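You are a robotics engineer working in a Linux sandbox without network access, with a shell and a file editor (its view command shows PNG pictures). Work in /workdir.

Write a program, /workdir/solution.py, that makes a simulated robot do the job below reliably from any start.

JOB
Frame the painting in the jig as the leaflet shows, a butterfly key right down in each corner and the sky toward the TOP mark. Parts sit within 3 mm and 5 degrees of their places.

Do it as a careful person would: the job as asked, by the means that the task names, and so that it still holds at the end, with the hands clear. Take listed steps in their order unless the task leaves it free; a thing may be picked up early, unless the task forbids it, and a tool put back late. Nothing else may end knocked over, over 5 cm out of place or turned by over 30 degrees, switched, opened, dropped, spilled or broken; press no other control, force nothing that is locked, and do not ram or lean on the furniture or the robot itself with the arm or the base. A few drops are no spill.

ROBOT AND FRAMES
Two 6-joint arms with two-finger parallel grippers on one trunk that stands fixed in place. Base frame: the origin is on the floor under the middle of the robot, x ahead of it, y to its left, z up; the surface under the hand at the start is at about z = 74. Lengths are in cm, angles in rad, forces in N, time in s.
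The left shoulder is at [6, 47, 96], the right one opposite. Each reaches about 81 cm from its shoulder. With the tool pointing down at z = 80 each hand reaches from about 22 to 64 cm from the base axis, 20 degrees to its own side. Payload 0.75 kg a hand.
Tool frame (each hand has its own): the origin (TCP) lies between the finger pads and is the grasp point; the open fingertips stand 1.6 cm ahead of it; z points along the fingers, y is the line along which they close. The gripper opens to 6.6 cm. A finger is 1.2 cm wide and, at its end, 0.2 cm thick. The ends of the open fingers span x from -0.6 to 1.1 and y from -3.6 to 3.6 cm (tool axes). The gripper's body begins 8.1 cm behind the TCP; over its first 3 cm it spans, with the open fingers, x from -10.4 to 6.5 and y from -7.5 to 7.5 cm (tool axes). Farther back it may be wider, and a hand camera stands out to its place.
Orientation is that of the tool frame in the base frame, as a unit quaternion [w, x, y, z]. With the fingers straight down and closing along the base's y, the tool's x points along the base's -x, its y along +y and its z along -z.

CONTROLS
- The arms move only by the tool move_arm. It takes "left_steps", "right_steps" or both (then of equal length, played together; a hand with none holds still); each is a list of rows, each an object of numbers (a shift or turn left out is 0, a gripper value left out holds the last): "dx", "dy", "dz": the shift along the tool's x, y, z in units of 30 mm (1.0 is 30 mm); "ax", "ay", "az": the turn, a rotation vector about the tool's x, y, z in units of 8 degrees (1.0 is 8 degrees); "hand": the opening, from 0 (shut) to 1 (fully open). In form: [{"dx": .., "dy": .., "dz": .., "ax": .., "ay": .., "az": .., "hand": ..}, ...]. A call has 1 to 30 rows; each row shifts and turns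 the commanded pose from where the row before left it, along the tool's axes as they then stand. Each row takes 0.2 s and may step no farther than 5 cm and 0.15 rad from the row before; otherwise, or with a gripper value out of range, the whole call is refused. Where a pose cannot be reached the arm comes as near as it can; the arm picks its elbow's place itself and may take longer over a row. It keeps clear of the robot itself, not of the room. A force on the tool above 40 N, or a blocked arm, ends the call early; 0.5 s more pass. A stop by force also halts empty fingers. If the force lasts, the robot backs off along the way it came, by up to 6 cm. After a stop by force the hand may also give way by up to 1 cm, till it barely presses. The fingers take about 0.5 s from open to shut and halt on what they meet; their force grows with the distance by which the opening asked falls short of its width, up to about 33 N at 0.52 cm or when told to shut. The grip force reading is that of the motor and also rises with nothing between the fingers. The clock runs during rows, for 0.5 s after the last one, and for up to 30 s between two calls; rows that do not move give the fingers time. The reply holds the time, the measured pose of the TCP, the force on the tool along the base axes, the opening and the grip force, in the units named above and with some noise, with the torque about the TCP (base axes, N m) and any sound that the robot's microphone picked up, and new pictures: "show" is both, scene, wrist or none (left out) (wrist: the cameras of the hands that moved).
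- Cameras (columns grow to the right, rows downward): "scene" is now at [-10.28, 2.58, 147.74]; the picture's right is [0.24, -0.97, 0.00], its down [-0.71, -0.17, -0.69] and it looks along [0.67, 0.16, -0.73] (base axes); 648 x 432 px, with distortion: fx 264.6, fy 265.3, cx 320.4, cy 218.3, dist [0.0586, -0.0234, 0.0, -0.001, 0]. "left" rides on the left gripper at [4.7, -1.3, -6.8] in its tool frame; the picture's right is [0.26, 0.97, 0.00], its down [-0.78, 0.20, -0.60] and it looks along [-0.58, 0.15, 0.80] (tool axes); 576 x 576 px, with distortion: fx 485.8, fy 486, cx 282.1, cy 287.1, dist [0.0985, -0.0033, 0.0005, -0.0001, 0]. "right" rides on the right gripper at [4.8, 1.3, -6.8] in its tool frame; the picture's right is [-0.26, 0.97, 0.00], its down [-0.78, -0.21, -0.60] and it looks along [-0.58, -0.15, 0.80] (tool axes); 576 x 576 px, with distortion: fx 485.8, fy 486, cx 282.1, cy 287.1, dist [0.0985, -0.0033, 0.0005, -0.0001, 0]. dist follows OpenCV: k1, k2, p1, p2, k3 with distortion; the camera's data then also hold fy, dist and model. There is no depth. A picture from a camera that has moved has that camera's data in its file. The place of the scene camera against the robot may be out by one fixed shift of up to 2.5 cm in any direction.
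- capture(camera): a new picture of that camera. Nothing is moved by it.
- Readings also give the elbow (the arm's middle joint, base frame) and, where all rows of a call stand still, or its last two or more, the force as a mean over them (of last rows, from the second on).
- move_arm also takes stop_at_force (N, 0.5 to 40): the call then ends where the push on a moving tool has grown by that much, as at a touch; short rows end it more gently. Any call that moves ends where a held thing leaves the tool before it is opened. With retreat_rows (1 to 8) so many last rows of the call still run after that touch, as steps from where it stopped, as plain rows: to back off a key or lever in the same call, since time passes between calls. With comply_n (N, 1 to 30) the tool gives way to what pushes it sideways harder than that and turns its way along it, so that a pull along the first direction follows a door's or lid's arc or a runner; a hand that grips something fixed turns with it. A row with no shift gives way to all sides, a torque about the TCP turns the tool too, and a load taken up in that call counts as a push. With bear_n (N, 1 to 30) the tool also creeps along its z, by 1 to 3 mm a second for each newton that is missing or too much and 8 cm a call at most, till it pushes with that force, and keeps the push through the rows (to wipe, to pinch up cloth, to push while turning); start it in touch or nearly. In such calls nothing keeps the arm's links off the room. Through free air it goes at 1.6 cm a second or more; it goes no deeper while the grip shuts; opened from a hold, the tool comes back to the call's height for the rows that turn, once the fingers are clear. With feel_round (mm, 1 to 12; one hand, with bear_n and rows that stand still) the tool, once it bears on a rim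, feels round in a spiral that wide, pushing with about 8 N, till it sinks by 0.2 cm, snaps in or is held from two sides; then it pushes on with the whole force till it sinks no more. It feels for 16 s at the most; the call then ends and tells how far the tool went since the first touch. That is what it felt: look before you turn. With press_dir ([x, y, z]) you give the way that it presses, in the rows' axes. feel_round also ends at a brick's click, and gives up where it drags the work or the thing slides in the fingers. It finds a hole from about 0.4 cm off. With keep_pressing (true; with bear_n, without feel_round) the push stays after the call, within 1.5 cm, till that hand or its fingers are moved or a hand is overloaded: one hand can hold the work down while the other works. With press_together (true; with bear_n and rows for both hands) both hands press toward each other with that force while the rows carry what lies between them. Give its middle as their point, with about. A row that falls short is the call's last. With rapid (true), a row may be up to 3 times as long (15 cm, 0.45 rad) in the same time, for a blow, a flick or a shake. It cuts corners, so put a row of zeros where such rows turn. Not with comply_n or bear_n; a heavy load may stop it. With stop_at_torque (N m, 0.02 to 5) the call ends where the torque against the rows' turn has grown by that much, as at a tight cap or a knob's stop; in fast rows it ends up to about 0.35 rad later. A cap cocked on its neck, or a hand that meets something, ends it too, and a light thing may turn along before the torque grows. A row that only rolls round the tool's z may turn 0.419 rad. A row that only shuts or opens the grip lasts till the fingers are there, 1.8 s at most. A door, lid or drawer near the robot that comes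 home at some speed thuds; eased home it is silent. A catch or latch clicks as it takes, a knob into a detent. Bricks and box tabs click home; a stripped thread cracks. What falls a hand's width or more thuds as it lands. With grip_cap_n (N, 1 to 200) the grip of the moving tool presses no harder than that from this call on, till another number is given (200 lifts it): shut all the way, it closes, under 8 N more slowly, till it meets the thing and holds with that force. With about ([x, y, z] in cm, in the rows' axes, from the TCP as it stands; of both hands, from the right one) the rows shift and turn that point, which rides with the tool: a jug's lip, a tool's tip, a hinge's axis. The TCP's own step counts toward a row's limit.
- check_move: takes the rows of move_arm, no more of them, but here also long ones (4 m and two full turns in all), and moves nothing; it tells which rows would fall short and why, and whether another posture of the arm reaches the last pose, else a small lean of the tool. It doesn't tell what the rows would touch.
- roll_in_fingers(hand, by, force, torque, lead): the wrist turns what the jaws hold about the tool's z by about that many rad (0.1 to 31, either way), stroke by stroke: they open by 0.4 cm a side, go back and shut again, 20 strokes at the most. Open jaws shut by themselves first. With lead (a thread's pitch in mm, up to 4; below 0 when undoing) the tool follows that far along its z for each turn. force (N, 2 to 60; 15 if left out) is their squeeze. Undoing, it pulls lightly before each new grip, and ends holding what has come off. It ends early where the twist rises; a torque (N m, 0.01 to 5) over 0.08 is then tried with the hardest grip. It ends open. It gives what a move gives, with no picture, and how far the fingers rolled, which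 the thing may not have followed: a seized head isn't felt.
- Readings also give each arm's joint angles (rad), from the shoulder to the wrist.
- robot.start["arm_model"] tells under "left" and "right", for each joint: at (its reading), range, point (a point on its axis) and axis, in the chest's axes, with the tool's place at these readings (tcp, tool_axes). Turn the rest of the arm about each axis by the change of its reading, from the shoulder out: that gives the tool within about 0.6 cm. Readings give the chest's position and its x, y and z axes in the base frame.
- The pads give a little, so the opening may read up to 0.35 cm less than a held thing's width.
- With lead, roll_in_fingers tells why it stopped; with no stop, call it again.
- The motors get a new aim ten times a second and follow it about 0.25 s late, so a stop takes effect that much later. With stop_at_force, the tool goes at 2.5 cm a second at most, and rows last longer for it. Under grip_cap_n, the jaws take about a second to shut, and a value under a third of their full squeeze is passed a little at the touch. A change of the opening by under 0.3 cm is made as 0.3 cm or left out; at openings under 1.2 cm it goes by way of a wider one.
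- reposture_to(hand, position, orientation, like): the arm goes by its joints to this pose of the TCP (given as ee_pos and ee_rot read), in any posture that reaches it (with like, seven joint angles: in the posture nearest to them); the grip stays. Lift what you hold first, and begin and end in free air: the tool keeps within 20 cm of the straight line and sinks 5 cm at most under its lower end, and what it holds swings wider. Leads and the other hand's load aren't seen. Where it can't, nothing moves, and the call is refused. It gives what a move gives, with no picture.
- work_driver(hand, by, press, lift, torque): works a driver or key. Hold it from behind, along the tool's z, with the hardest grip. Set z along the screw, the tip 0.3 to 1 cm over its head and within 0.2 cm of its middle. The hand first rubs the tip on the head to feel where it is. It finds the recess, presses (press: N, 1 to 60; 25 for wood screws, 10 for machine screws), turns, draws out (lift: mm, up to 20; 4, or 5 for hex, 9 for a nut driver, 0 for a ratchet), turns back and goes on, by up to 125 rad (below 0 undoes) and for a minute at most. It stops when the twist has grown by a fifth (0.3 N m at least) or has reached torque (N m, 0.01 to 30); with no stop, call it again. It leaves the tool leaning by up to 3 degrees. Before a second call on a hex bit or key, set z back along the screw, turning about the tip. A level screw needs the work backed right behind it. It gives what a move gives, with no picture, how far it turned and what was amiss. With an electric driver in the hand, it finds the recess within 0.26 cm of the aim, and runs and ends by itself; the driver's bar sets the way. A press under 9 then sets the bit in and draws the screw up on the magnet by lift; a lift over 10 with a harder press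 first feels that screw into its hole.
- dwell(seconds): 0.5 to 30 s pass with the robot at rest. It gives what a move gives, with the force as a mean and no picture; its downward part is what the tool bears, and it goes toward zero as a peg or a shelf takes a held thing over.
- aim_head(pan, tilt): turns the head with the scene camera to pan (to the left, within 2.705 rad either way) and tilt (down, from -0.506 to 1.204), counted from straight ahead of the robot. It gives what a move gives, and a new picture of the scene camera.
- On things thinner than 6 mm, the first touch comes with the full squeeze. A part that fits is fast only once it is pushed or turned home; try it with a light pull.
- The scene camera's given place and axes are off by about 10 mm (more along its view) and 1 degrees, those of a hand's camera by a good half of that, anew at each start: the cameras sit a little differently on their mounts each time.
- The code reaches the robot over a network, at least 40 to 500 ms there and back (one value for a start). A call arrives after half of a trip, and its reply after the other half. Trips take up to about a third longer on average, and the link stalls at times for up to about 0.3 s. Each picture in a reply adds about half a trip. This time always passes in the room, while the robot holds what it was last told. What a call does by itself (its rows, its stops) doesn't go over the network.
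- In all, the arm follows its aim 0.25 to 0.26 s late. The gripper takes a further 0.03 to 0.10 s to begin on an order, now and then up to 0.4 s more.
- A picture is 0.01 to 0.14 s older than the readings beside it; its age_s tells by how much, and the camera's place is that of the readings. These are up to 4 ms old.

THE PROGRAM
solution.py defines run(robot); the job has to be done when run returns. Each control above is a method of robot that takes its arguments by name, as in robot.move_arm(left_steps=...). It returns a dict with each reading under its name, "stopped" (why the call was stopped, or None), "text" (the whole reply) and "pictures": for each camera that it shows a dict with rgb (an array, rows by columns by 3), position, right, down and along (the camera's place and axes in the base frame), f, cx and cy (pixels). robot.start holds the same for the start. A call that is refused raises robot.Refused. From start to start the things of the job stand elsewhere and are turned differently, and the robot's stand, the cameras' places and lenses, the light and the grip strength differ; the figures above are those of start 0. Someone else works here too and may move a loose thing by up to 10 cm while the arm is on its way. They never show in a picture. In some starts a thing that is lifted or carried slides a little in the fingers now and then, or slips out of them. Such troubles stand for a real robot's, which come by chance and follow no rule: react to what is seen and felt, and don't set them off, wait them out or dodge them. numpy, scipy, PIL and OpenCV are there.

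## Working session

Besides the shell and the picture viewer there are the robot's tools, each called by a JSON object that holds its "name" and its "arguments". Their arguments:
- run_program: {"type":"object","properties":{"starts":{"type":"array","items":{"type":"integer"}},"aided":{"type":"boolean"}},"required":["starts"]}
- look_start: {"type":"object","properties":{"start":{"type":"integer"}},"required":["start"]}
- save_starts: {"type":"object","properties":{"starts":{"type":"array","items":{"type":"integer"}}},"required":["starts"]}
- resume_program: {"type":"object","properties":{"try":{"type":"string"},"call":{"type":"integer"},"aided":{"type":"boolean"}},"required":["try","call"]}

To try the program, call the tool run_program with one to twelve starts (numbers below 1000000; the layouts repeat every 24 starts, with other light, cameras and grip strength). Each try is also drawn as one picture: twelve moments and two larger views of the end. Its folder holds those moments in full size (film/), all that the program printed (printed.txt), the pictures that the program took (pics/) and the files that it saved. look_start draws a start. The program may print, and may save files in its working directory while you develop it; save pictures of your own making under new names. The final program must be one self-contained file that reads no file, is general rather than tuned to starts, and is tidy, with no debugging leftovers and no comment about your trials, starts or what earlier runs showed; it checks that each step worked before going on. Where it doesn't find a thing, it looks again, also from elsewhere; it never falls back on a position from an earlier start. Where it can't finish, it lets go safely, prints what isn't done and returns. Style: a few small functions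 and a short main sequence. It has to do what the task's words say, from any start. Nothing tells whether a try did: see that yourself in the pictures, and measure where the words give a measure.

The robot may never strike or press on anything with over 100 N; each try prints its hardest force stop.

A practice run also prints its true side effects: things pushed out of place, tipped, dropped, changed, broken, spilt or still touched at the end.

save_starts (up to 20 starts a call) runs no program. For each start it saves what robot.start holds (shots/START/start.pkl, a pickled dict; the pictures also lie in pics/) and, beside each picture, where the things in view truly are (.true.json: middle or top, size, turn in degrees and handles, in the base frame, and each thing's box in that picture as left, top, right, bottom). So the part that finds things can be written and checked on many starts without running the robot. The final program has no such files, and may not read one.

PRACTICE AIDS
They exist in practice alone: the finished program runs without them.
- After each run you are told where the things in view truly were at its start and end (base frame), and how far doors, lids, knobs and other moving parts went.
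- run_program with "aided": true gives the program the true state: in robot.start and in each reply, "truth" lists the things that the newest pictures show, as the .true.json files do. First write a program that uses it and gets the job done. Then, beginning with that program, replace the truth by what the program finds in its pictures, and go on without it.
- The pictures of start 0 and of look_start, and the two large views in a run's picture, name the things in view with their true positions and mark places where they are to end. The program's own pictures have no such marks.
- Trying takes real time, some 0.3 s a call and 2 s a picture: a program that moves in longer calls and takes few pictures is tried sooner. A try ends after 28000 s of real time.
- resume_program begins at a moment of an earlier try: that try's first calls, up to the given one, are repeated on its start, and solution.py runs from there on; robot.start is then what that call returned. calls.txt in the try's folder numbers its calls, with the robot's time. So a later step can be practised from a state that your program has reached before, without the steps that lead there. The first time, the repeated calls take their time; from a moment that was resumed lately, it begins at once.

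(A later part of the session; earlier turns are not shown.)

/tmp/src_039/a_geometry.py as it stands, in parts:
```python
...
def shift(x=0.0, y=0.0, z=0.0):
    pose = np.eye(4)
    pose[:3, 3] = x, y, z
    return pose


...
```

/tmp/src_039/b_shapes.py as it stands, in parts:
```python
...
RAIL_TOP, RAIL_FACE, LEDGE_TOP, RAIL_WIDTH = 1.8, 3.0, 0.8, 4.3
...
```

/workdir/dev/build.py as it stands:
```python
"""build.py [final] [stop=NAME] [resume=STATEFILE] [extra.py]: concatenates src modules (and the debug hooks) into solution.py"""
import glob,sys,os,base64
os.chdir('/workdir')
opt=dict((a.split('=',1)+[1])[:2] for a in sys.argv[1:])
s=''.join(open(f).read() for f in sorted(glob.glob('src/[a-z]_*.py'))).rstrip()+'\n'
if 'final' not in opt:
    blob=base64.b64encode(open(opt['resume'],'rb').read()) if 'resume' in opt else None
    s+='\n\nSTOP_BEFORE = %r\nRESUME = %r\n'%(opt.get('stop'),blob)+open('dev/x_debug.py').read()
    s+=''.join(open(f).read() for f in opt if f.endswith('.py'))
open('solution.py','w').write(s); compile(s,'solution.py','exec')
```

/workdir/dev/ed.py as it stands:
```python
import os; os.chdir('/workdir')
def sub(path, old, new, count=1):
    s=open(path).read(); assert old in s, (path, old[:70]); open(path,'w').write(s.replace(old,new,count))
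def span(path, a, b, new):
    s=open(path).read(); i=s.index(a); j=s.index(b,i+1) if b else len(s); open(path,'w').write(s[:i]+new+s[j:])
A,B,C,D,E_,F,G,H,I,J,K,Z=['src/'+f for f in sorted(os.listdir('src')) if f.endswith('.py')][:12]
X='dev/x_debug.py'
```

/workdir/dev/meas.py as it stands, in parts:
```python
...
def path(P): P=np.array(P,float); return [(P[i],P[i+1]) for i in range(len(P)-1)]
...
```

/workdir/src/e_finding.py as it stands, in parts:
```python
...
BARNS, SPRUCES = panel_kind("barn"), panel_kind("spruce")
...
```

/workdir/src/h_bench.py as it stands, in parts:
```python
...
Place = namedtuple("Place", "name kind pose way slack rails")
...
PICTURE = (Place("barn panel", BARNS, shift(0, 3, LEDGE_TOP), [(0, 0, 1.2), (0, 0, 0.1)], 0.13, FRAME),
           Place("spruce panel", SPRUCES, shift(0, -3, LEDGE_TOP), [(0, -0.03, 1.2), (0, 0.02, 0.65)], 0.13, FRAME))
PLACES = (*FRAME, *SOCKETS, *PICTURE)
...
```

```bash
cd /workdir && cat src/b_shapes.py && sed -n 1,170p src/i_plan.py
```

```text
# ---------------------------------------------------------------- shapes

class Shape:
    """Visible edges, sampled every millimetre, and the convex solids that hide them."""

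    def __init__(self, edges, solids):
        points, tangents = [], []
        for a, b in edges:
            n = max(2, int(norm(b - a) / 0.1))
            points.append(a + np.outer((np.arange(n) + 0.5) / n, b - a))
            tangents.append(np.tile((b - a) / norm(b - a), (n, 1)))
        self.points, self.tangents = np.concatenate(points), np.concatenate(tangents)
        self.solids = solids
        self.planes = [np.unique(ConvexHull(s).equations.round(5), axis=0) for s in solids]
        self.corners = np.concatenate(solids)
        self.middle, self.size = (self.corners.max(0) + self.corners.min(0)) / 2, np.ptp(self.corners, axis=0)

    def hides(self, eye, points):
        """Which points lie behind the shape as seen from the eye (all in the shape's frame)."""
        hidden = np.zeros(len(points), bool)
        for planes in self.planes:
            a = planes[:, :3] @ eye + planes[:, 3] + 0.02
            b = points @ planes[:, :3].T + planes[:, 3] + 0.02
            t = a / np.where(a == b, 1e-9, a - b)
            enter = np.where(a > 0, np.where(b <= 0, t, 1), 0).max(1)
            leave = np.where((a <= 0) & (b > 0), t, 1).min(1)
            hidden |= enter < leave
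        return hidden

    def gap(self, points):
        """Rough signed distance of points from the shape."""
        return np.min([(points @ p[:, :3].T + p[:, 3]).max(-1) for p in self.planes], axis=0)

    def lowered(self, pose, floor):
        """A pose shifted up or down until the shape touches a floor."""
        return shift(z=floor - carry(pose, self.corners)[:, 2].min()) @ pose

    def resting(self, pose, floor):
        """The nearest pose in which the shape lies on a floor with one of its six sides."""
        axis = pose[:3, np.abs(pose[2, :3]).argmax()]
        spin = Rotation.align_vectors([[0, 0, 1]], [axis * np.sign(axis[2])])[0].as_rotvec()
        return self.lowered(screw(np.r_[0, 0, 0, spin], carry(pose, self.middle)) @ pose, floor)


Body = namedtuple("Body", "shape pose")


def level(outline, z):
    return np.array([(x, y, z) for x, y in outline], float)


def prism(outline, low, high):
    return np.r_[level(outline, low), level(outline, high)]


def ring(corners):
    return list(zip(corners, np.roll(corners, -1, axis=0)))


def oblong(x0, x1, y0, y1):
    return [(x0, y0), (x1, y0), (x1, y1), (x0, y1)]


def box_edges(outline, low, high):
    foot, top = level(outline, low), level(outline, high)
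    return ring(foot) + ring(top) + list(zip(foot, top))


HALF = 9.05
RAIL_TOP, RAIL_FACE, LEDGE_TOP, RAIL_WIDTH = 1.8, 3.0, 0.8, 4.3
SOCKET_FLOOR, SOCKET_FROM_TIP = 0.6, 2.1
KEY_HEIGHT, PANEL_HEIGHT, PLATE, BLOCK_TOP = 1.6, 2.0, 1.2, 0.8


def rail_shape():
    """Origin under the middle of the outer face; x along the rail, y toward its ledge."""
    tip = np.array([HALF, 0.0])
    along, into = np.array([-1, 1]) / np.sqrt(2), np.array([-1, -1]) / np.sqrt(2)
    socket = [tip + along * (SOCKET_FROM_TIP + s) + into * d
              for s, d in ((-0.41, 0), (-0.70, 1.135), (0.70, 1.135), (0.41, 0))]
    end = [tip, *socket, np.array([HALF - RAIL_FACE, RAIL_FACE])]
    knee = np.array([HALF - RAIL_WIDTH, RAIL_WIDTH])
    flip = np.array([-1, 1])
    foot = [tip, knee, knee * flip, tip * flip]
    ledge = level([end[-1], knee, knee * flip, end[-1] * flip], LEDGE_TOP)
    edges = ring(level(end + [p * flip for p in end[::-1]], RAIL_TOP - 0.015))
    edges += ring(level(foot, 0)) + ring(ledge)[:3]
    solids = [prism(foot, 0, SOCKET_FLOOR),
              prism([end[-1], knee, knee * flip, end[-1] * flip], 0, LEDGE_TOP),
              prism([socket[2], socket[3], end[-1], end[-1] * flip, socket[3] * flip,
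                     socket[2] * flip], 0, RAIL_TOP),
              prism([(socket[1][0], 0), socket[1], socket[2], socket[2] * flip,
                     socket[1] * flip, (-socket[1][0], 0)], 0, RAIL_TOP),
              prism(oblong(-6, 6, 0, RAIL_FACE), 0, RAIL_TOP)]
    for side in (1, flip):
        edges += [prism([tip * side], 0, RAIL_TOP), prism([knee * side], 0, LEDGE_TOP)]
        solids.append(prism(np.array([tip, socket[0], socket[1], (socket[1][0], 0)]) * side,
                            0, RAIL_TOP))
        pin = np.array([3.0, 3.65]) * side
        around = np.array([(np.cos(a), np.sin(a)) for a in np.arange(8) * np.pi / 4])
        edges += ring(level(pin + 0.16 * around, 1.38))
        solids.append(np.r_[prism(pin + 0.3 * around, 0.7, 1.2), level(pin + 0.15 * around, 1.38)])
    return Shape(edges, solids)


def key_shape():
    """Origin under the waist; x from end to end. The foot is chamfered, the top bevelled."""
    def bow(inset, z):
        half, waist = 1.1 - inset, 0.385 - 1.03 * inset
        wing = waist + 0.243 * half
        return level([(half, wing), (0, waist), (-half, wing),
                      (-half, -wing), (0, -waist), (half, -wing)], z)
    bows = np.array([bow(0.13, 0), bow(0, 0.3), bow(0, KEY_HEIGHT - 0.09), bow(0.04, KEY_HEIGHT)])
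    edges = [edge for corners in bows for edge in ring(corners)]
    edges += [edge for i in range(6) for edge in zip(bows[:, i], bows[1:, i])]
    return Shape(edges, [bows[:, half].reshape(-1, 3) for half in ([0, 1, 4, 5], [1, 2, 3, 4])])


def panel_shape():
    """Origin under the middle; x toward the sky."""
    outline = oblong(-5.95, 5.95, -2.925, 2.925)
    return Shape(box_edges(outline, 0, PANEL_HEIGHT), [prism(outline, 0, PANEL_HEIGHT)])


def jig_shape():
    """Origin on the plate in the middle of the frame; x toward the TOP mark."""
    plate = oblong(-11.1, 12.9, -11.1, 11.1)
    edges = ring(level(plate, 0)) + ring(level(plate, -PLATE))
    edges += ring(level(oblong(11.0, 12.4, -2.19, 2.19), 0))
    solids = [prism(plate, -PLATE, 0)]
    section = [(9.12, 0), (9.12, 0.5), (9.34, BLOCK_TOP), (10.54, BLOCK_TOP), (10.54, 0)]
    for quarter, side in itertools.product(range(4), (1, -1)):
        a, b = (carry(turn(2, quarter * np.pi / 2), [(x, side * y, z) for x, z in section])
                for y in (4.58, 8.58))
        edges += ring(a) + ring(b) + list(zip(a, b))
        solids.append(np.r_[a, b])
    return Shape(edges, solids)


def trimmings_shape():
    """The label and the four bolts on the jig's plate."""
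    around = 0.8 * np.array([(np.cos(a), np.sin(a)) for a in np.arange(8) * np.pi / 4])
    label = oblong(11.0, 12.4, -2.19, 2.19)
    bolts = [prism(around + middle, 0, 0.4) for middle in oblong(-10.1, 11.9, -10.1, 10.1)]
    return Shape(ring(level(label, 0)), [prism(label, 0, 0.05), *bolts])


TIP = np.array([0.37, 0.0, 1.6])


def finger_shape():
    """The finger on the tool's +y side when shut, in the tool frame."""
    near, far, back = (0.87, 0, 1.61), (-0.13, 0, 1.59), (0.87, 0.152, 1.61)
    roots = [(1.855, 0.527, -3.475), (-1.925, 0.492, -3.54), (1.9, 2.404, -3.475), (-1.925, 2.4, -3.54)]
    edges = np.array([(near, far), (near, back), (near, roots[0]), (far, roots[1]),
                      (back, roots[2]), ((0.244, 0.178, -0.153), (0.898, 0.527, -3.49))])
    blade = [near, far, back, (-0.13, 0.152, 1.59), *roots]
    heel = [*roots, *((x, y, z) for x, z in ((2.45, -4.3), (2.5, -6), (-2.2, -6)) for y in (0.55, 2.9))]
    return Shape(edges, [np.array(blade), np.array(heel)])


RAIL, KEY, PANEL = rail_shape(), key_shape(), panel_shape()
JIG, TRIMMINGS, FINGER = jig_shape(), trimmings_shape(), finger_shape()


def fingers(tool, gap):
    return [Body(FINGER, tool @ np.diag([1, side, 1, 1]) @ shift(y=gap / 2)) for side in (1, -1)]


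# ---------------------------------------------------------------- room for the hand

BODY = np.array([(x, y, -8.1) for x in (-2.5, 2.5) for y in (-7.5, -4, 0, 4, 7.5)]
                + [(x, y, z) for y in (-3, 0, 3) for x, z in (
                    (3.6, -4.85), (6.5, -6), (6.5, -8.5), (-6, -8.6), (-10.1, -9.6), (-10.4, -11.1))]
                + [(4.5 * np.cos(a), 4.5 * np.sin(a), z) for z in (-13, -17, -21) for a in np.arange(6) * np.pi / 3])
STAND = np.array([18.0, 85.5])  # the robot keeps its hands ahead of this x or above this z
SPARE = np.array([0.07, 0.04, 0.07, 0.07, 0.07, 0.07])  # kept free at the ends of each joint's range
LIFT = np.array([0, -1, 0, 0, 1, 0]) / 55  # joint turns that raise the tool by about 1 cm


def finger_points(gap):
    tip, root = FINGER.solids[0][:4], FINGER.solids[0][4:]
    blade = np.concatenate([tip + share * (root - tip) for share in (0, 0.1, 0.2, 0.35, 0.6, 1)])
    blade = np.r_[blade, [tip.mean(0)]] + [0, gap / 2, 0]
    return np.r_[blade, blade * [1, -1, 1]]


def carry_all(poses, points):
    return points @ poses[..., :3, :3].swapaxes(-1, -2) + poses[..., None, :3, 3]


def over(heights, tools, points):
    """For each tool pose, the least height of some points of the tool over a map."""
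    placed = carry_all(tools, points)
    return (placed[..., 2] - lookup(heights, placed)).min(-1)


def arm_over(heights, arm, q, tools):
    """The least height of the forearm over a map, or the hand's distance from the robot's stand if that is less."""
    joints = links(arm.sign, q)
    elbow, wrist = joints[2][..., :3, 3] + arm.error[SHOULDER], tools[..., :3, 3] - HAND * tools[..., :3, 2]
    line = wrist[..., None, :] + np.linspace(0, 1, 9)[:, None] * (elbow - wrist)[..., None, :]
    forearm = np.concatenate([line + side for side in ([3, 0, -4], [0, 3, -4], [0, -3, -4])], -2)
    hand = carry_all(joints[-1], np.r_[BODY, finger_points(OPEN)[::3]])
    return np.minimum((forearm[..., 2] - lookup(heights, forearm)).min(-1), (hand[..., ::2] - STAND).max(-1).min(-1))


def awkwardness(arm, room, tools, gap):
    """How hard each tool pose is to reach and how cramped it is; infinite where it cannot be had."""
    tight, easy, wide = room
    q = arm.rough_joints(tools)
    possible = within_limits(q, SPARE) & (q[..., 2] > 0.45) & (q[..., 4] > 0.35)
    q, tools, blades = q[possible], tools[possible], finger_points(gap)
    body, roomy = (np.minimum(over(heights, tools, BODY), arm_over(heights, arm, q, tools))
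                   for heights in (tight, wide))
    strains = np.maximum([q[:, 1] - 1.14, 0.85 - q[:, 2], 0.7 - q[:, 4], np.abs(q[:, 5]) - 2.75], 0)
    cost = ((40, 7, 5, 15) @ strains + np.clip(2 - roomy, 0, 2) + 5 * (roomy < 0.3)
            + 1.5 * (over(easy, tools, blades) < 0.05))
    costs = np.full(possible.shape, np.inf)
    costs[possible] = np.where((body > 0.8) & (over(tight, tools, blades) > 0.05), cost, np.inf)
    return costs


def park_pose(arm):
    return inverse(arm.sign, shift(26, 50 * arm.sign, 102) @ pointing(0, 0))


def travel(bench, arm, q, gap=None):
    """Go to joint readings, lifted as far as things on the way ask for, with the other arm parked."""
    for other in bench.arms:
        if other is not arm and np.abs(other.q - park_pose(other)).max() > 0.1:
            route(bench, other, park_pose(other))
    route(bench, arm, q, gap)


def route(bench, arm, q, gap=None):
    """Go to joint readings: up, across and down, as low as is safe."""
    tight, _, wide = bench.room()
    points = np.r_[BODY, finger_points(arm.gap), finger_points(arm.gap if gap is None else gap)]
    if arm.held:
        points = np.r_[points, carry(arm.grip, arm.held.shape.points[::8])]

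    def risk(stops):
        if not within_limits(stops[1:3]).all():
            return np.inf
        path = np.concatenate([np.linspace(a, b, n) for a, b, n in zip(stops, stops[1:], (4, 40, 4))])
        tools = arm.rough_tools(path)
        near = np.minimum(over(wide, tools, points), arm_over(wide, arm, path, tools))
        return (np.clip(1.5 - near[4:-4], 0, 4).sum() + 10 * np.clip(-over(tight, tools, points), 0, 2).sum()
                + 0.03 * (norm(stops[1] - stops[0]) + norm(stops[3] - stops[2])) / norm(LIFT))

    lifts = (0, 2, 4, 7, 11, 16, 24)
    stops = min((np.array([arm.q, arm.q + up * LIFT, q + down * LIFT, q]) for up in lifts for down in lifts), key=risk)
    arm.follow([stops[i] for i in (1, 2, 3) if (stops[i] != stops[i - 1]).any()], 3.0 if arm.held else 4.2, gap)


def vantage(bench, point, distance, arms, unlike=None):
    """An arm and joint readings from which its camera has a good view of a point, else a poorer one."""
    room = bench.room()
    roomy = cv2.dilate(room[2], disc(4 / CELL))
    for farther, steepest in ((1, 10), (1.2, 20), (1.45, 30), (1.8, 30)):
        headings, tilts = (v.ravel() * DEG for v in np.meshgrid(range(0, 360, 20), range(-30, steepest + 1, 10)))
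        choices = []
        for arm in arms:
            target = carry(arm.mount @ turn(0, 7 * DEG), [0, 0, distance * farther])
            tools = shift(*point) @ pointing(headings, tilts) @ shift(*-target)
            q = np.nan_to_num(arm.rough_joints(tools))
            costs = awkwardness(arm, room, tools, OPEN) + (tilts / DEG + 30) / 25 + 0.3 * np.abs(q - arm.q).sum(1)
            costs += 0.3 * np.clip(8 - over(roomy, tools, np.r_[BODY, finger_points(OPEN)]), 0, 10)
            if unlike is not None:
                costs += 4 * np.maximum(1 - np.abs(q - unlike).max(1) / 1.3, 0)
            choices.append((costs.min(), arm, q[costs.argmin()]))
        cost, arm, q = min(choices, key=lambda choice: choice[0])
        if np.isfinite(cost):
            return arm, q
    raise Trouble("no hand gets a view of that spot")


# ---------------------------------------------------------------- grips and routes

# The tool's pose in the part's frame, the width gripped, the opening on the way in, what speaks against it,
# and the rotation vector by which the closing fingers first turn the part.
SQUARE = np.zeros(3)
Grip = namedtuple("Grip", "tool width opening cost skew", defaults=[SQUARE])
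SIGHT = np.array([-0.29, 0, 0.96])  # coming in along this axis of the tool, the camera keeps its target in view


TILTS = (-40, -35, -30, -24, -18, -10, 0, 10, 20, 28, 35)


def grips_across(middle, offsets, width, opening, cost=0.0, tilts=TILTS, roll=0):
    """Grips that close along the y axis of a pose, the lower corners of the fingertips level with it."""
    grips = []
    for x, flip, tilt in itertools.product(offsets, (0, np.pi), tilts):
        lean = tilt * DEG
        tool = (middle @ shift(x) @ turn(0, roll * DEG) @ planar(0, 0, 0.5 * abs(np.sin(lean)), flip)
                @ shift(0.7 * np.tan(lean) - 0.06) @ pointing(0, lean) @ shift(*-TIP))
        grips.append(Grip(tool, width, opening, cost + (tilt / 32) ** 2 + max(tilt + 10, 0) / 14 + abs(x) / 4))
    return grips


def key_grips():
    """Grips across the waist and across the ends: deep ones, and ones that leave the foot free for the socket.

    At some tilts the latter give a poor view of the key, or a poor hold on it when it is pushed.
    """
    grips = []
    for yaw, width, opening, cost, good in ((0, 1.05, 2.4, 0.7, TILTS[5:]), (np.pi / 2, 2.17, 3.3, 0, TILTS[4:-1])):
        poor = [tilt for tilt in TILTS if tilt not in good]
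        for depth, extra, tilts in ((0.5, 0, (-45, *TILTS, 40, 45)), (0.72, 0.1, good), (0.72, 3 + 6 * cost, poor)):
            grips += grips_across(planar(0, 0, depth, yaw), (0,), width, opening, cost + extra, tilts)
    return grips


GRIPS = {RAILS.name: grips_across(shift(0, 1.5, 1.0), (-4.6, -1.4, 0, 1.4, 4.6), RAIL_FACE, 4.1)
         + grips_across(shift(0, 1.5, 0.78), (-1.4, 0, 1.4), 3.1, 4.6, 10, TILTS[1:9], 16)
         + grips_across(shift(0, 1.5, 1.17), (-1.4, 0, 1.4), 3.05, 4.4, 10, TILTS[1:9], -8),
         KEYS.name: key_grips(),
         BARNS.name: grips_across(shift(z=1.1), (-3, -1.5, 0, 1.5, 3), 5.85, OPEN),
         SPRUCES.name: grips_across(shift(z=1.48), (-1.5, 0, 1.5), 5.85, OPEN)}
ALL_ROUND = [Grip(shift(*KEY.middle) @ axes @ turn(2, flip) @ turn(1, angle * DEG) @ shift(*-TIP - (0, 0, short)),
                  width, width + 1.2, 6 * short + 2 * (width < 2))
             for axes, width in ((turn(2, np.pi / 2), 2.17), (np.eye(4), 1.1), (turn(0, np.pi / 2), KEY_HEIGHT))
             for flip in (0, np.pi) for angle in range(0, 360, 10) for short in (0, 0.35)]


def grips_all_round(key):
    """Grips on a key in whatever posture: across its ends, its waist or its faces, from any side that is up."""
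    uprights = key.pose[2, :3] @ np.array([grip.tool[:3, :3] for grip in ALL_ROUND])
    return [grip._replace(cost=grip.cost + 8 * (1 + down + abs(roll)))
            for grip, (_, roll, down) in zip(ALL_ROUND, uprights) if down < -0.7]


def skewed(grips, skew):
    return [grip._replace(skew=skew, opening=grip.opening + 2 * norm(skew)) for grip in grips]


def backed_off(tools, rise):
    """Tool poses drawn back along the line of sight until they are higher by `rise`."""
```

```bash
cd /workdir && cat dev/v.sh dev/lg.sh; grep -n "put spruce" runs/041_start156/log.txt runs/042_start165/log.txt; cat runs/041_start156/printed.txt
```

```text
#!/bin/bash
# v.sh RUN from to [extra grep]: brief log
W=${W:-165}; /workdir/dev/lg.sh $1 $2 $3 | grep "####\|pick \|put \|STOP\|TROUBLE\|misfit\|push_rail\|SOUND\|INJECT\|find_fallen\|review\|press \|Error${4:+\|$4}" | sed 's/^ *//; s/  */ /g' | cut -c1-$W
#!/bin/bash
# lg.sh RUN [from-call] [to-call] : compact log
f=$(ls -d /workdir/runs/$1* | head -1)/log.txt
awk -v a=${2:-0} -v b=${3:-99999} '{ if (match($0,/\[[0-9]+\]/)) n=substr($0,RSTART+1,RLENGTH-2)+0; if (n>=a && n<=b) print }' $f | cut -c1-${W:-150}
runs/041_start156/log.txt:1164:[460] put spruce panel (39.81 5.21 76.00 y0.1 t0.0)
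runs/041_start156/log.txt:1300:[505] put spruce panel (39.84 5.21 76.00 y0.3 t0.0)
runs/042_start165/log.txt:1100:[576] put spruce panel (51.13 -4.32 76.00 y1.1 t0.0)
runs/042_start165/log.txt:1258:[633] put spruce panel (51.15 -4.32 76.00 y1.1 t0.0)
At the bottom left key: the right hand cannot reach there
At the spruce panel: the spruce panel does not sit right
```

```bash
cd /workdir && cat src/f_arm.py
```

```text
# ---------------------------------------------------------------- the arms

OPEN = 6.6
DROOP = np.array([0, 2.3, 2.7, 8, 7, 0]) * 1e-3       # rad that a joint gives for each N m of weight
STICK = np.array([3.5, 13, 9, 3.8, 3.3, 6.3]) * 1e-3  # rad by which friction holds a joint back
BRISK = np.array([3, 9, 9, 4, 7, 4]) * 1e-3           # rad for each cm at which a joint turns steadily
RUN_UP = 2.5
STIFFNESS = np.array([100, 245, 250, 48, 110, 20])    # N m for each rad
USUAL_WEIGHT = np.array([0, 8.5, 4, 0, 0, 0])
# What the readings miss, by its usual size: each joint's zero, its give under weight, the shoulder's
# place, the tool's place on the wrist, and a part for each joint that passes with the posture.
ZERO, GIVE, SHOULDER, WRIST, PASSING = slice(6), slice(6, 12), slice(12, 15), slice(15, 21), slice(21, 27)
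ERRORS = np.r_[np.full(6, 1.6 * DEG), np.array([0, 0.15, 0.4, 1, 1, 0]) * DEG, 2.5, 2.5, 0.3,
               np.full(3, 0.15), np.full(3, 0.3 * DEG), np.array([0.08, 0.08, 0.1, 0.2, 0.2, 0.2]) * DEG]


class Trouble(Exception):
    """A step did not work out."""


class DeadEnd(Trouble):
    """Trouble that a new try is unlikely to mend."""


class Arm:
    """One arm with its camera. It learns from pictures where its tool truly is."""

    def __init__(self, robot, side):
        self.robot, self.side, self.sign = robot, side, 1 if side == "left" else -1
        self.error, self.doubt = np.zeros(len(ERRORS)), np.diag(ERRORS ** 2)
        reply = robot.dwell(seconds=0.5)
        self.q = self.angles(reply)
        self.read(reply)
        self.aim = self.q - DROOP * weight_torques(self.sign, self.q)
        self.heading = np.zeros(6)
        self.mount = self.given_mount = inv(forward(self.sign, self.q)) @ self.capture().pose
        self.held = self.grip = self.taken = None
        self.slipped = False

    def angles(self, reply):
        """The joint readings, which are coarse, refined by the reading of the tool's pose."""
        q, pose = np.delete(reply[self.side + "_joint angles"], 2), shift(*reply[self.side + "_ee_pos"])
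        pose[:3, :3] = Rotation.from_quat(np.roll(reply[self.side + "_ee_rot"], -1)).as_matrix()
        weights = np.repeat([0.06, 1], 3)
        slopes = jacobian(self.sign, q) * weights[:, None]
        return q + np.linalg.solve(slopes.T @ slopes + np.eye(6),
                                   slopes.T @ (weights * between(forward(self.sign, q), pose)))

    def read(self, reply):
        self.track(self.angles(reply))
        self.gap = reply[self.side + "_finger_gap"]

    def track(self, q):
        keep = np.ones(len(ERRORS))
        keep[PASSING] = np.exp(-norm(q - self.q) / 0.4 - 0.03)
        self.error = self.error * keep
        self.doubt = self.doubt * np.outer(keep, keep) + np.diag((1 - keep ** 2) * ERRORS ** 2)
        self.q = q

    # ---- where the tool truly is

    def tool(self, q=None, error=None):
        q, e = self.q if q is None else q, self.error if error is None else error
        q = q + e[ZERO] + e[PASSING] + e[GIVE] * (weight_torques(self.sign, q) - USUAL_WEIGHT)
        return shift(*e[SHOULDER]) @ forward(self.sign, q) @ screw(e[WRIST])

    def rough_tools(self, q):
        e = self.error
        return shift(*e[SHOULDER]) @ forward(self.sign, q + e[ZERO]) @ screw(e[WRIST])

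    def rough_joints(self, tools):
        e = self.error
        return inverse(self.sign, shift(*-e[SHOULDER]) @ tools @ inv(screw(e[WRIST]))) - e[ZERO]

    def joints(self, tool):
        """The readings at which the tool truly has a pose."""
        q = self.rough_joints(tool) - self.error[PASSING]
        if np.isfinite(q).all():
            q = q - self.error[GIVE] * (weight_torques(self.sign, q) - USUAL_WEIGHT)
        if not within_limits(q):
            raise Trouble(f"the {self.side} hand cannot reach there")
        return q

    def sensitivity(self):
        """The tool's twist about the base origin for each of the errors."""
        tool = self.tool()
        steps = [twist_of(tool, self.tool(error=self.error + 1e-5 * e)) for e in np.eye(len(ERRORS))]
        return np.array(steps).T * 1e5

    def modes(self):
        """Twists by which the tool may be off."""
        slopes, floor = self.sensitivity(), wobble(self.tool(), 0.05, 0.2 * DEG)
        return np.linalg.cholesky(2 * slopes @ self.doubt @ slopes.T + floor.T @ floor).T

    def learn(self, picture, fit, loose=STILL):
        """Take in a fit to this hand's picture. Along the loose modes the things may be off, not the hand."""
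        weight = fit.weight / (1 + fit.count / 25)
        pull = loose @ weight
        weight = weight - pull.T @ np.linalg.solve(pull @ loose.T + np.eye(len(loose)), pull)
        slopes, tool = self.sensitivity(), self.tool()
        gain = self.doubt @ slopes.T @ np.linalg.solve(
            np.eye(6) + weight @ slopes @ self.doubt @ slopes.T, weight)
        self.error = self.error + gain @ twist_of(tool, inv(fit.motion) @ tool)
        self.doubt = self.doubt - gain @ slopes @ self.doubt
        self.doubt = (self.doubt + self.doubt.T) / 2
        picture.pose = self.camera()

    def unsettle(self):
        """Trust less what the last pictures told, for things have not gone as they should."""
        self.doubt[PASSING, PASSING] += np.diag((2 * ERRORS[PASSING]) ** 2)

    def learn_height(self, point, height):
        """Take in how high a point of the tool truly is."""
        x, y, z = carry(self.tool(), point)
        slopes = np.array([0, 0, 1, y, -x, 0]) @ self.sensitivity()
        gain = self.doubt @ slopes / (slopes @ self.doubt @ slopes + 0.04 ** 2)
        self.error, self.doubt = self.error + gain * (height - z), self.doubt - np.outer(gain, slopes @ self.doubt)

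    # ---- moving

    def send(self, aims, gap=None):
        """Command these joint angles, one a row."""
        poses = forward(self.sign, np.array([self.aim, *aims]))
        rows = []
        for step in inv(poses[:-1]) @ poses[1:]:
            values = np.r_[step[:3, 3] / 3, Rotation.from_matrix(step[:3, :3]).as_rotvec() / (8 * DEG)]
            rows.append(dict(zip(("dx", "dy", "dz", "ax", "ay", "az"), values.tolist())))
        if gap is not None:
            rows[0]["hand"] = float(np.clip(gap / OPEN, 0, 1))
        for first in range(0, len(rows), 30):
            try:
                reply = self.robot.move_arm(**{self.side + "_steps": rows[first:first + 30]}, show="none")
            except self.robot.Refused as refusal:
                raise Trouble(f"a move was refused: {refusal}") from None
            self.read(reply)
            self.aim = aims[first:first + 30][-1]
            self.slipped = bool(self.held) and (self.gap < 0.4 or "left the tool" in reply["text"])
            if self.slipped or reply["stopped"] or "short by" in reply["text"]:
                self.regain()
                raise Trouble(f"the {self.held.kind.name} slipped out" if self.slipped else
                              f"the {self.side} arm was stopped: {reply['stopped'] or 'out of reach'}")

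    def regain(self):
        """Make the commanded pose known again, where the arm stands."""
        self.aim, self.heading = self.q - DROOP * weight_torques(self.sign, self.q), np.zeros(6)
        pose = forward(self.sign, self.aim)
        try:
            self.read(self.robot.reposture_to(
                hand=self.side, position=pose[:3, 3].tolist(), like=np.insert(self.aim, 2, 0).tolist(),
                orientation=np.roll(Rotation.from_matrix(pose[:3, :3]).as_quat(), 1).tolist()))
        except self.robot.Refused:
            pass

    def follow(self, waypoints, stride=4.0, gap=None):
        """Go through joint readings in rows of `stride` cm, leading each joint by its droop and friction."""
        aims, last = [self.aim], self.q
        for q in waypoints:
            self.heading = np.where(np.abs(q - last) > 0.002, np.sign(q - last), self.heading)
            lead = self.heading * STICK - DROOP * weight_torques(self.sign, q)
            aims += spaced(self.sign, aims[-1], last + lead, 4.0)
            aims += spaced(self.sign, aims[-1], q + lead, stride)
            last = q
        self.send(aims[1:] + aims[-1:], gap)

    def slide(self, tool, stride=1.0, gap=None):
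        """Take the tool to a pose in a roughly straight line."""
        start = self.tool()
        twist = between(start, tool)
        count = 1 + int(norm(twist[:3]) / 2)
        self.follow([self.joints(screw(twist * (i + 1) / count, start[:3, 3]) @ start) for i in range(count)],
                    stride, gap)

    def pushing(self, point, force):
        """How far to aim beyond a touch so that a point of the tool presses straight down."""
        return -0.01 * force * jacobian(self.sign, self.q, point)[2] / STIFFNESS

    def bear(self, point, force):
        """Press down with a point of the tool for a moment, and tell how low it got."""
        rest, push = self.aim, self.pushing(point, force)
        self.send([rest + share * push for share in (0.15, 0.3, 0.45, 0.6, 0.8, 1, 1, 1)])
        lowest = carry(self.tool(), point)[2]
        self.send([rest + share * push for share in (0.6, 0.2, 0, 0)])
        return lowest

    def fingers_to(self, gap):
        self.send([self.aim] * 4, gap)

    def capture(self):
        return Picture(self.robot.capture(camera=self.side)["pictures"][self.side])

    def look(self):
        """A picture from this hand."""
        picture = self.capture()
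        self.track(inverse(self.sign, picture.pose @ inv(self.given_mount)))
        picture.pose = self.camera()
        return picture

    def camera(self):
        return self.tool() @ self.mount

    def find_mount(self):
        """Measure how the camera sits on the gripper, from the fingers that it shows."""
        for gaps in ((3.5, OPEN), (2.5, 5, OPEN), (4.2, OPEN)):
            jobs = []
            for gap in gaps:
                self.fingers_to(gap)
                picture = self.look()
                picture.pose = self.mount
                jobs.append((picture, fingers(np.eye(4), self.gap), []))
            fit = align(jobs, wobble(self.mount, 0.55, 0.5 * DEG))
            if fit.score > 0.6:
                break
        self.mount = inv(fit.motion) @ self.mount


class Glide:
    """A straight run of the fingertips to a pose, during which every joint keeps turning its own way.

    Friction then holds each joint back by the same amount every time, and that amount is learnt and led.
    `goal` is a function that gives the tool's pose at the end, by the newest knowledge.
    `blocked` grows with each stop in a row at which the tool stays too high; above 1, something holds it up.
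    """

    def __init__(self, arm, goal, way):
        q, spins = arm.joints(goal()), RANDOM.normal(size=(4000, 3)) * 0.5 * DEG
        twists = np.c_[np.tile(way / norm(way), (len(spins), 1)), spins]
        rates = np.linalg.solve(jacobian(arm.sign, q, TIP), twists.T).T
        costs = 3 * (np.maximum(1 - np.abs(rates) / BRISK, 0) ** 2).sum(1) + norm(spins / DEG, axis=1) ** 2
        best = (costs + 9 * ~within_limits(q - 6 * rates, 0.03)).argmin()
        self.arm, self.goal, self.twist, self.ways = arm, goal, twists[best], np.sign(rates[best])
        self.lead, self.gain, self.blocked = self.ways * STICK, 1.0, 0

    def pose(self, short):
        """The tool's pose so far short of the goal."""
        goal = self.goal()
        return screw(-self.twist * np.repeat([short, min(short, 4.5)], 3), carry(goal, TIP)) @ goal

    def aim_for(self, q):
        return q + self.lead - DROOP * weight_torques(self.arm.sign, q)

    def to(self, short, gap=None):
        """Stop so far short of the goal, after backing off for a run-up if there is no room for one."""
        arm, q = self.arm, self.arm.joints(self.pose(short))
        if ((q - arm.q) * self.ways / BRISK).min() < 0.3:
            back = arm.joints(self.pose(short + RUN_UP))
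            arm.follow([back], 1.5)
        else:
            back = arm.q
        aims = spaced(arm.sign, arm.aim, self.aim_for(back), 4.0)
        self.run(aims + spaced(arm.sign, aims[-1], self.aim_for(q), 0.7), gap)
        above = self.miss(short)[1]
        self.blocked = self.blocked + min(above / 0.9, 0.6) if above > 0.25 else 0
        if self.blocked <= 1:
            self.lead = self.lead + self.gain * (q - arm.q)
            self.gain = max(0.5, 0.85 * self.gain)

    def settle(self, short, slack):
        """Repeat a stop until the fingertips are near enough to their line."""
        for attempt in range(5):
            if self.miss(short)[0] < slack + 0.02 * attempt:
                break
            self.to(short)

    def on(self, short, beyond=0.0, force=0.0):
        """Go on from a stop to the goal, or aim beyond it. With a force, press down on the way."""
        arm = self.arm
        end = self.pose(self.miss(short)[1] / self.twist[2] - beyond)
        step = arm.joints(end) - arm.joints(self.pose(short))
        if force:
            push = arm.pushing(TIP, force)
            self.run([arm.aim + way * step + share * push for way, share in (
                (0.2, 0), (0.4, 0), (0.45, 0.1), (0.45, 0.2), (0.45, 0.35), (0.45, 0.5), (0.45, 0.7),
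                (0.45, 1), (0.45, 1), (0.45, 1), (0.7, 0.7), (1, 0.3), (1, 0))])
        else:
            self.run(spaced(arm.sign, arm.aim, arm.aim + step, 0.25))

    def run(self, aims, gap=None):
        self.arm.heading = self.ways
        self.arm.send(aims + aims[-1:] * 2, gap)

    def miss(self, short, points=TIP[None]):
        """How far, at worst, some points of the tool are beside where they should be, and how far above."""
        off = carry(self.arm.tool(), points) - carry(self.pose(short), points)
        above = off[:, 2].mean()
        off -= above * self.twist[:3] / self.twist[2]
        return norm(off[:, :2], axis=1).max(), above


def twist_of(start, end):
    """The twist about the base origin that takes one pose to another near it."""
    step = between(start, end)
    return np.r_[step[:3] - np.cross(step[3:], start[:3, 3]), step[3:]]


def spaced(sign, start, end, stride):
    """Joint angles from start (left out) to end, close enough to each other for one row."""
    poses = forward(sign, start + np.outer(np.linspace(0, 1, 21), end - start))
    turns = Rotation.from_matrix(poses[:-1, :3, :3].transpose(0, 2, 1) @ poses[1:, :3, :3]).magnitude()
    count = 1 + int(20 * max(norm(np.diff(poses[:, :3, 3], axis=0), axis=1).max() / stride, turns.max() / 0.135))
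    return list(start + np.outer(np.arange(1, count + 1) / count, end - start))
```

```bash
cd /workdir && sed -n 1164,1262p runs/041_start156/log.txt | cut -c1-150 | grep -v "^ *\[[0-9]*\] *fit\|align" | head -90
```

```text
[460] put spruce panel (39.81 5.21 76.00 y0.1 t0.0)
  [462] =route r q[ 1.08  1.04  0.64 -0.26  1.31 -1.96] miss [ -0.  14. -26.  -2.  13.  -6.]
  [464] =to r 1.8 off [-0.02 -0.16 -0.01] [ 0.  -0.4 -0.2] F[-5. -9.  0.]
    [466] =to r 0.6 off [0.08 0.05 0.04] [ 0.3  0.1 -0.2] F[-4. -8.  1.]
  [467] =line_up (39.90 5.19 77.30 y-0.2 t0.5) truth []
  [467] on r 0.6 off [ 0.09 -0.01  0.1 ] [ 0.3  0.1 -0.3] F[-4. -8.  1.]
  [468] =on r 0.0 off [0.18 0.15 0.14] [ 0.5 -0.1 -0.1] F[-2. -6.  0.]
  [468] let_go (39.99 5.40 76.79 y0.0 t0.5)
    [469] =fingers_to 6.60 -> 6.60
[471] =misfit [0.28 0.82] off (0.24 0.09 0.67 y-0.3 t1.3) []
[471] press 14 [40.02  5.31 78.67]
  [472] =route r q[ 1.05  0.95  0.79 -0.18  1.16 -2.5 ] miss [ -3.  11. -28.   2.  17.  -3.]
  [474] =to r 1.8 off [-0.31 -0.09 -0.4 ] [0.  0.  0.3] F[2. 3. 2.]
  [476] =to r 0.5 off [0.12 0.03 0.39] [-0.1 -0.3 -0. ] F[0. 1. 1.]
  [476] on r 0.5 off [0.12 0.03 0.39] [-0.1 -0.3 -0. ] F[0. 1. 1.]
  [477] =on r 0.0 off [ 0.22  0.11 -0.04] [ 0.4 -0.2  0. ] F[1. 3. 8.]
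  [477] bear 14 [40.25  5.42 78.63]
  [479] =bear 78.58 [40.26  5.44 78.62]
[481] =fingers_to 6.60 -> 6.58
[482] =misfit [0.27 0.87] off (0.22 0.14 0.66 y-0.1 t1.9) []
[482] press 20 [39.99  5.37 78.66]
  [483] =route r q[ 1.03  0.95  0.79 -0.11  1.16 -2.55] miss [ -4.  13. -26.   3.  18.  -5.]
  [485] =to r 1.8 off [ 0.01 -0.32 -0.16] [-0.1 -0.  -0.3] F[-1. -2.  2.]
  [487] =to r 0.5 off [0.03 0.17 0.16] [-0.  -0.4  0. ] F[0. 1. 1.]
  [489] =to r 0.5 off [ 0.05 -0.01  0.05] [0.3 0.2 0. ] F[1. 1. 1.]
  [489] on r 0.5 off [ 0.05 -0.01  0.05] [0.3 0.2 0. ] F[1. 1. 1.]
  [490] =on r 0.0 off [ 0.1  -0.03 -0.02] [ 0.1 -0.3 -0. ] F[-2. -4.  4.]
  [490] bear 20 [40.09  5.34 78.64]
  [492] =bear 78.57 [40.07  5.39 78.65]
[494] =fingers_to 6.60 -> 6.58
```

```bash
cd /workdir && python3 - <<'E'
import sys; sys.path.insert(0,'dev')
from ed import *
sub(H,'''           Place("spruce panel", SPRUCES, shift(0, -3, LEDGE_TOP), [(0, -0.03, 1.2), (0, 0.02, 0.65)], 0.13, FRAME))''',
'''           Place("spruce panel", SPRUCES, shift(0, -3, LEDGE_TOP), [(-0.07, -0.04, 1.2), (-0.08, -0.01, 0.65)],
                 0.13, FRAME))''')
E
python3 dev/build.py && awk 'length>120' src/* | wc -l; rm -rf /tmp/src_043; cp -r src /tmp/src_043; df -h /workdir | tail -1
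```

```text
0
/dev/vda        252G  8.3G   73G  11% /
```

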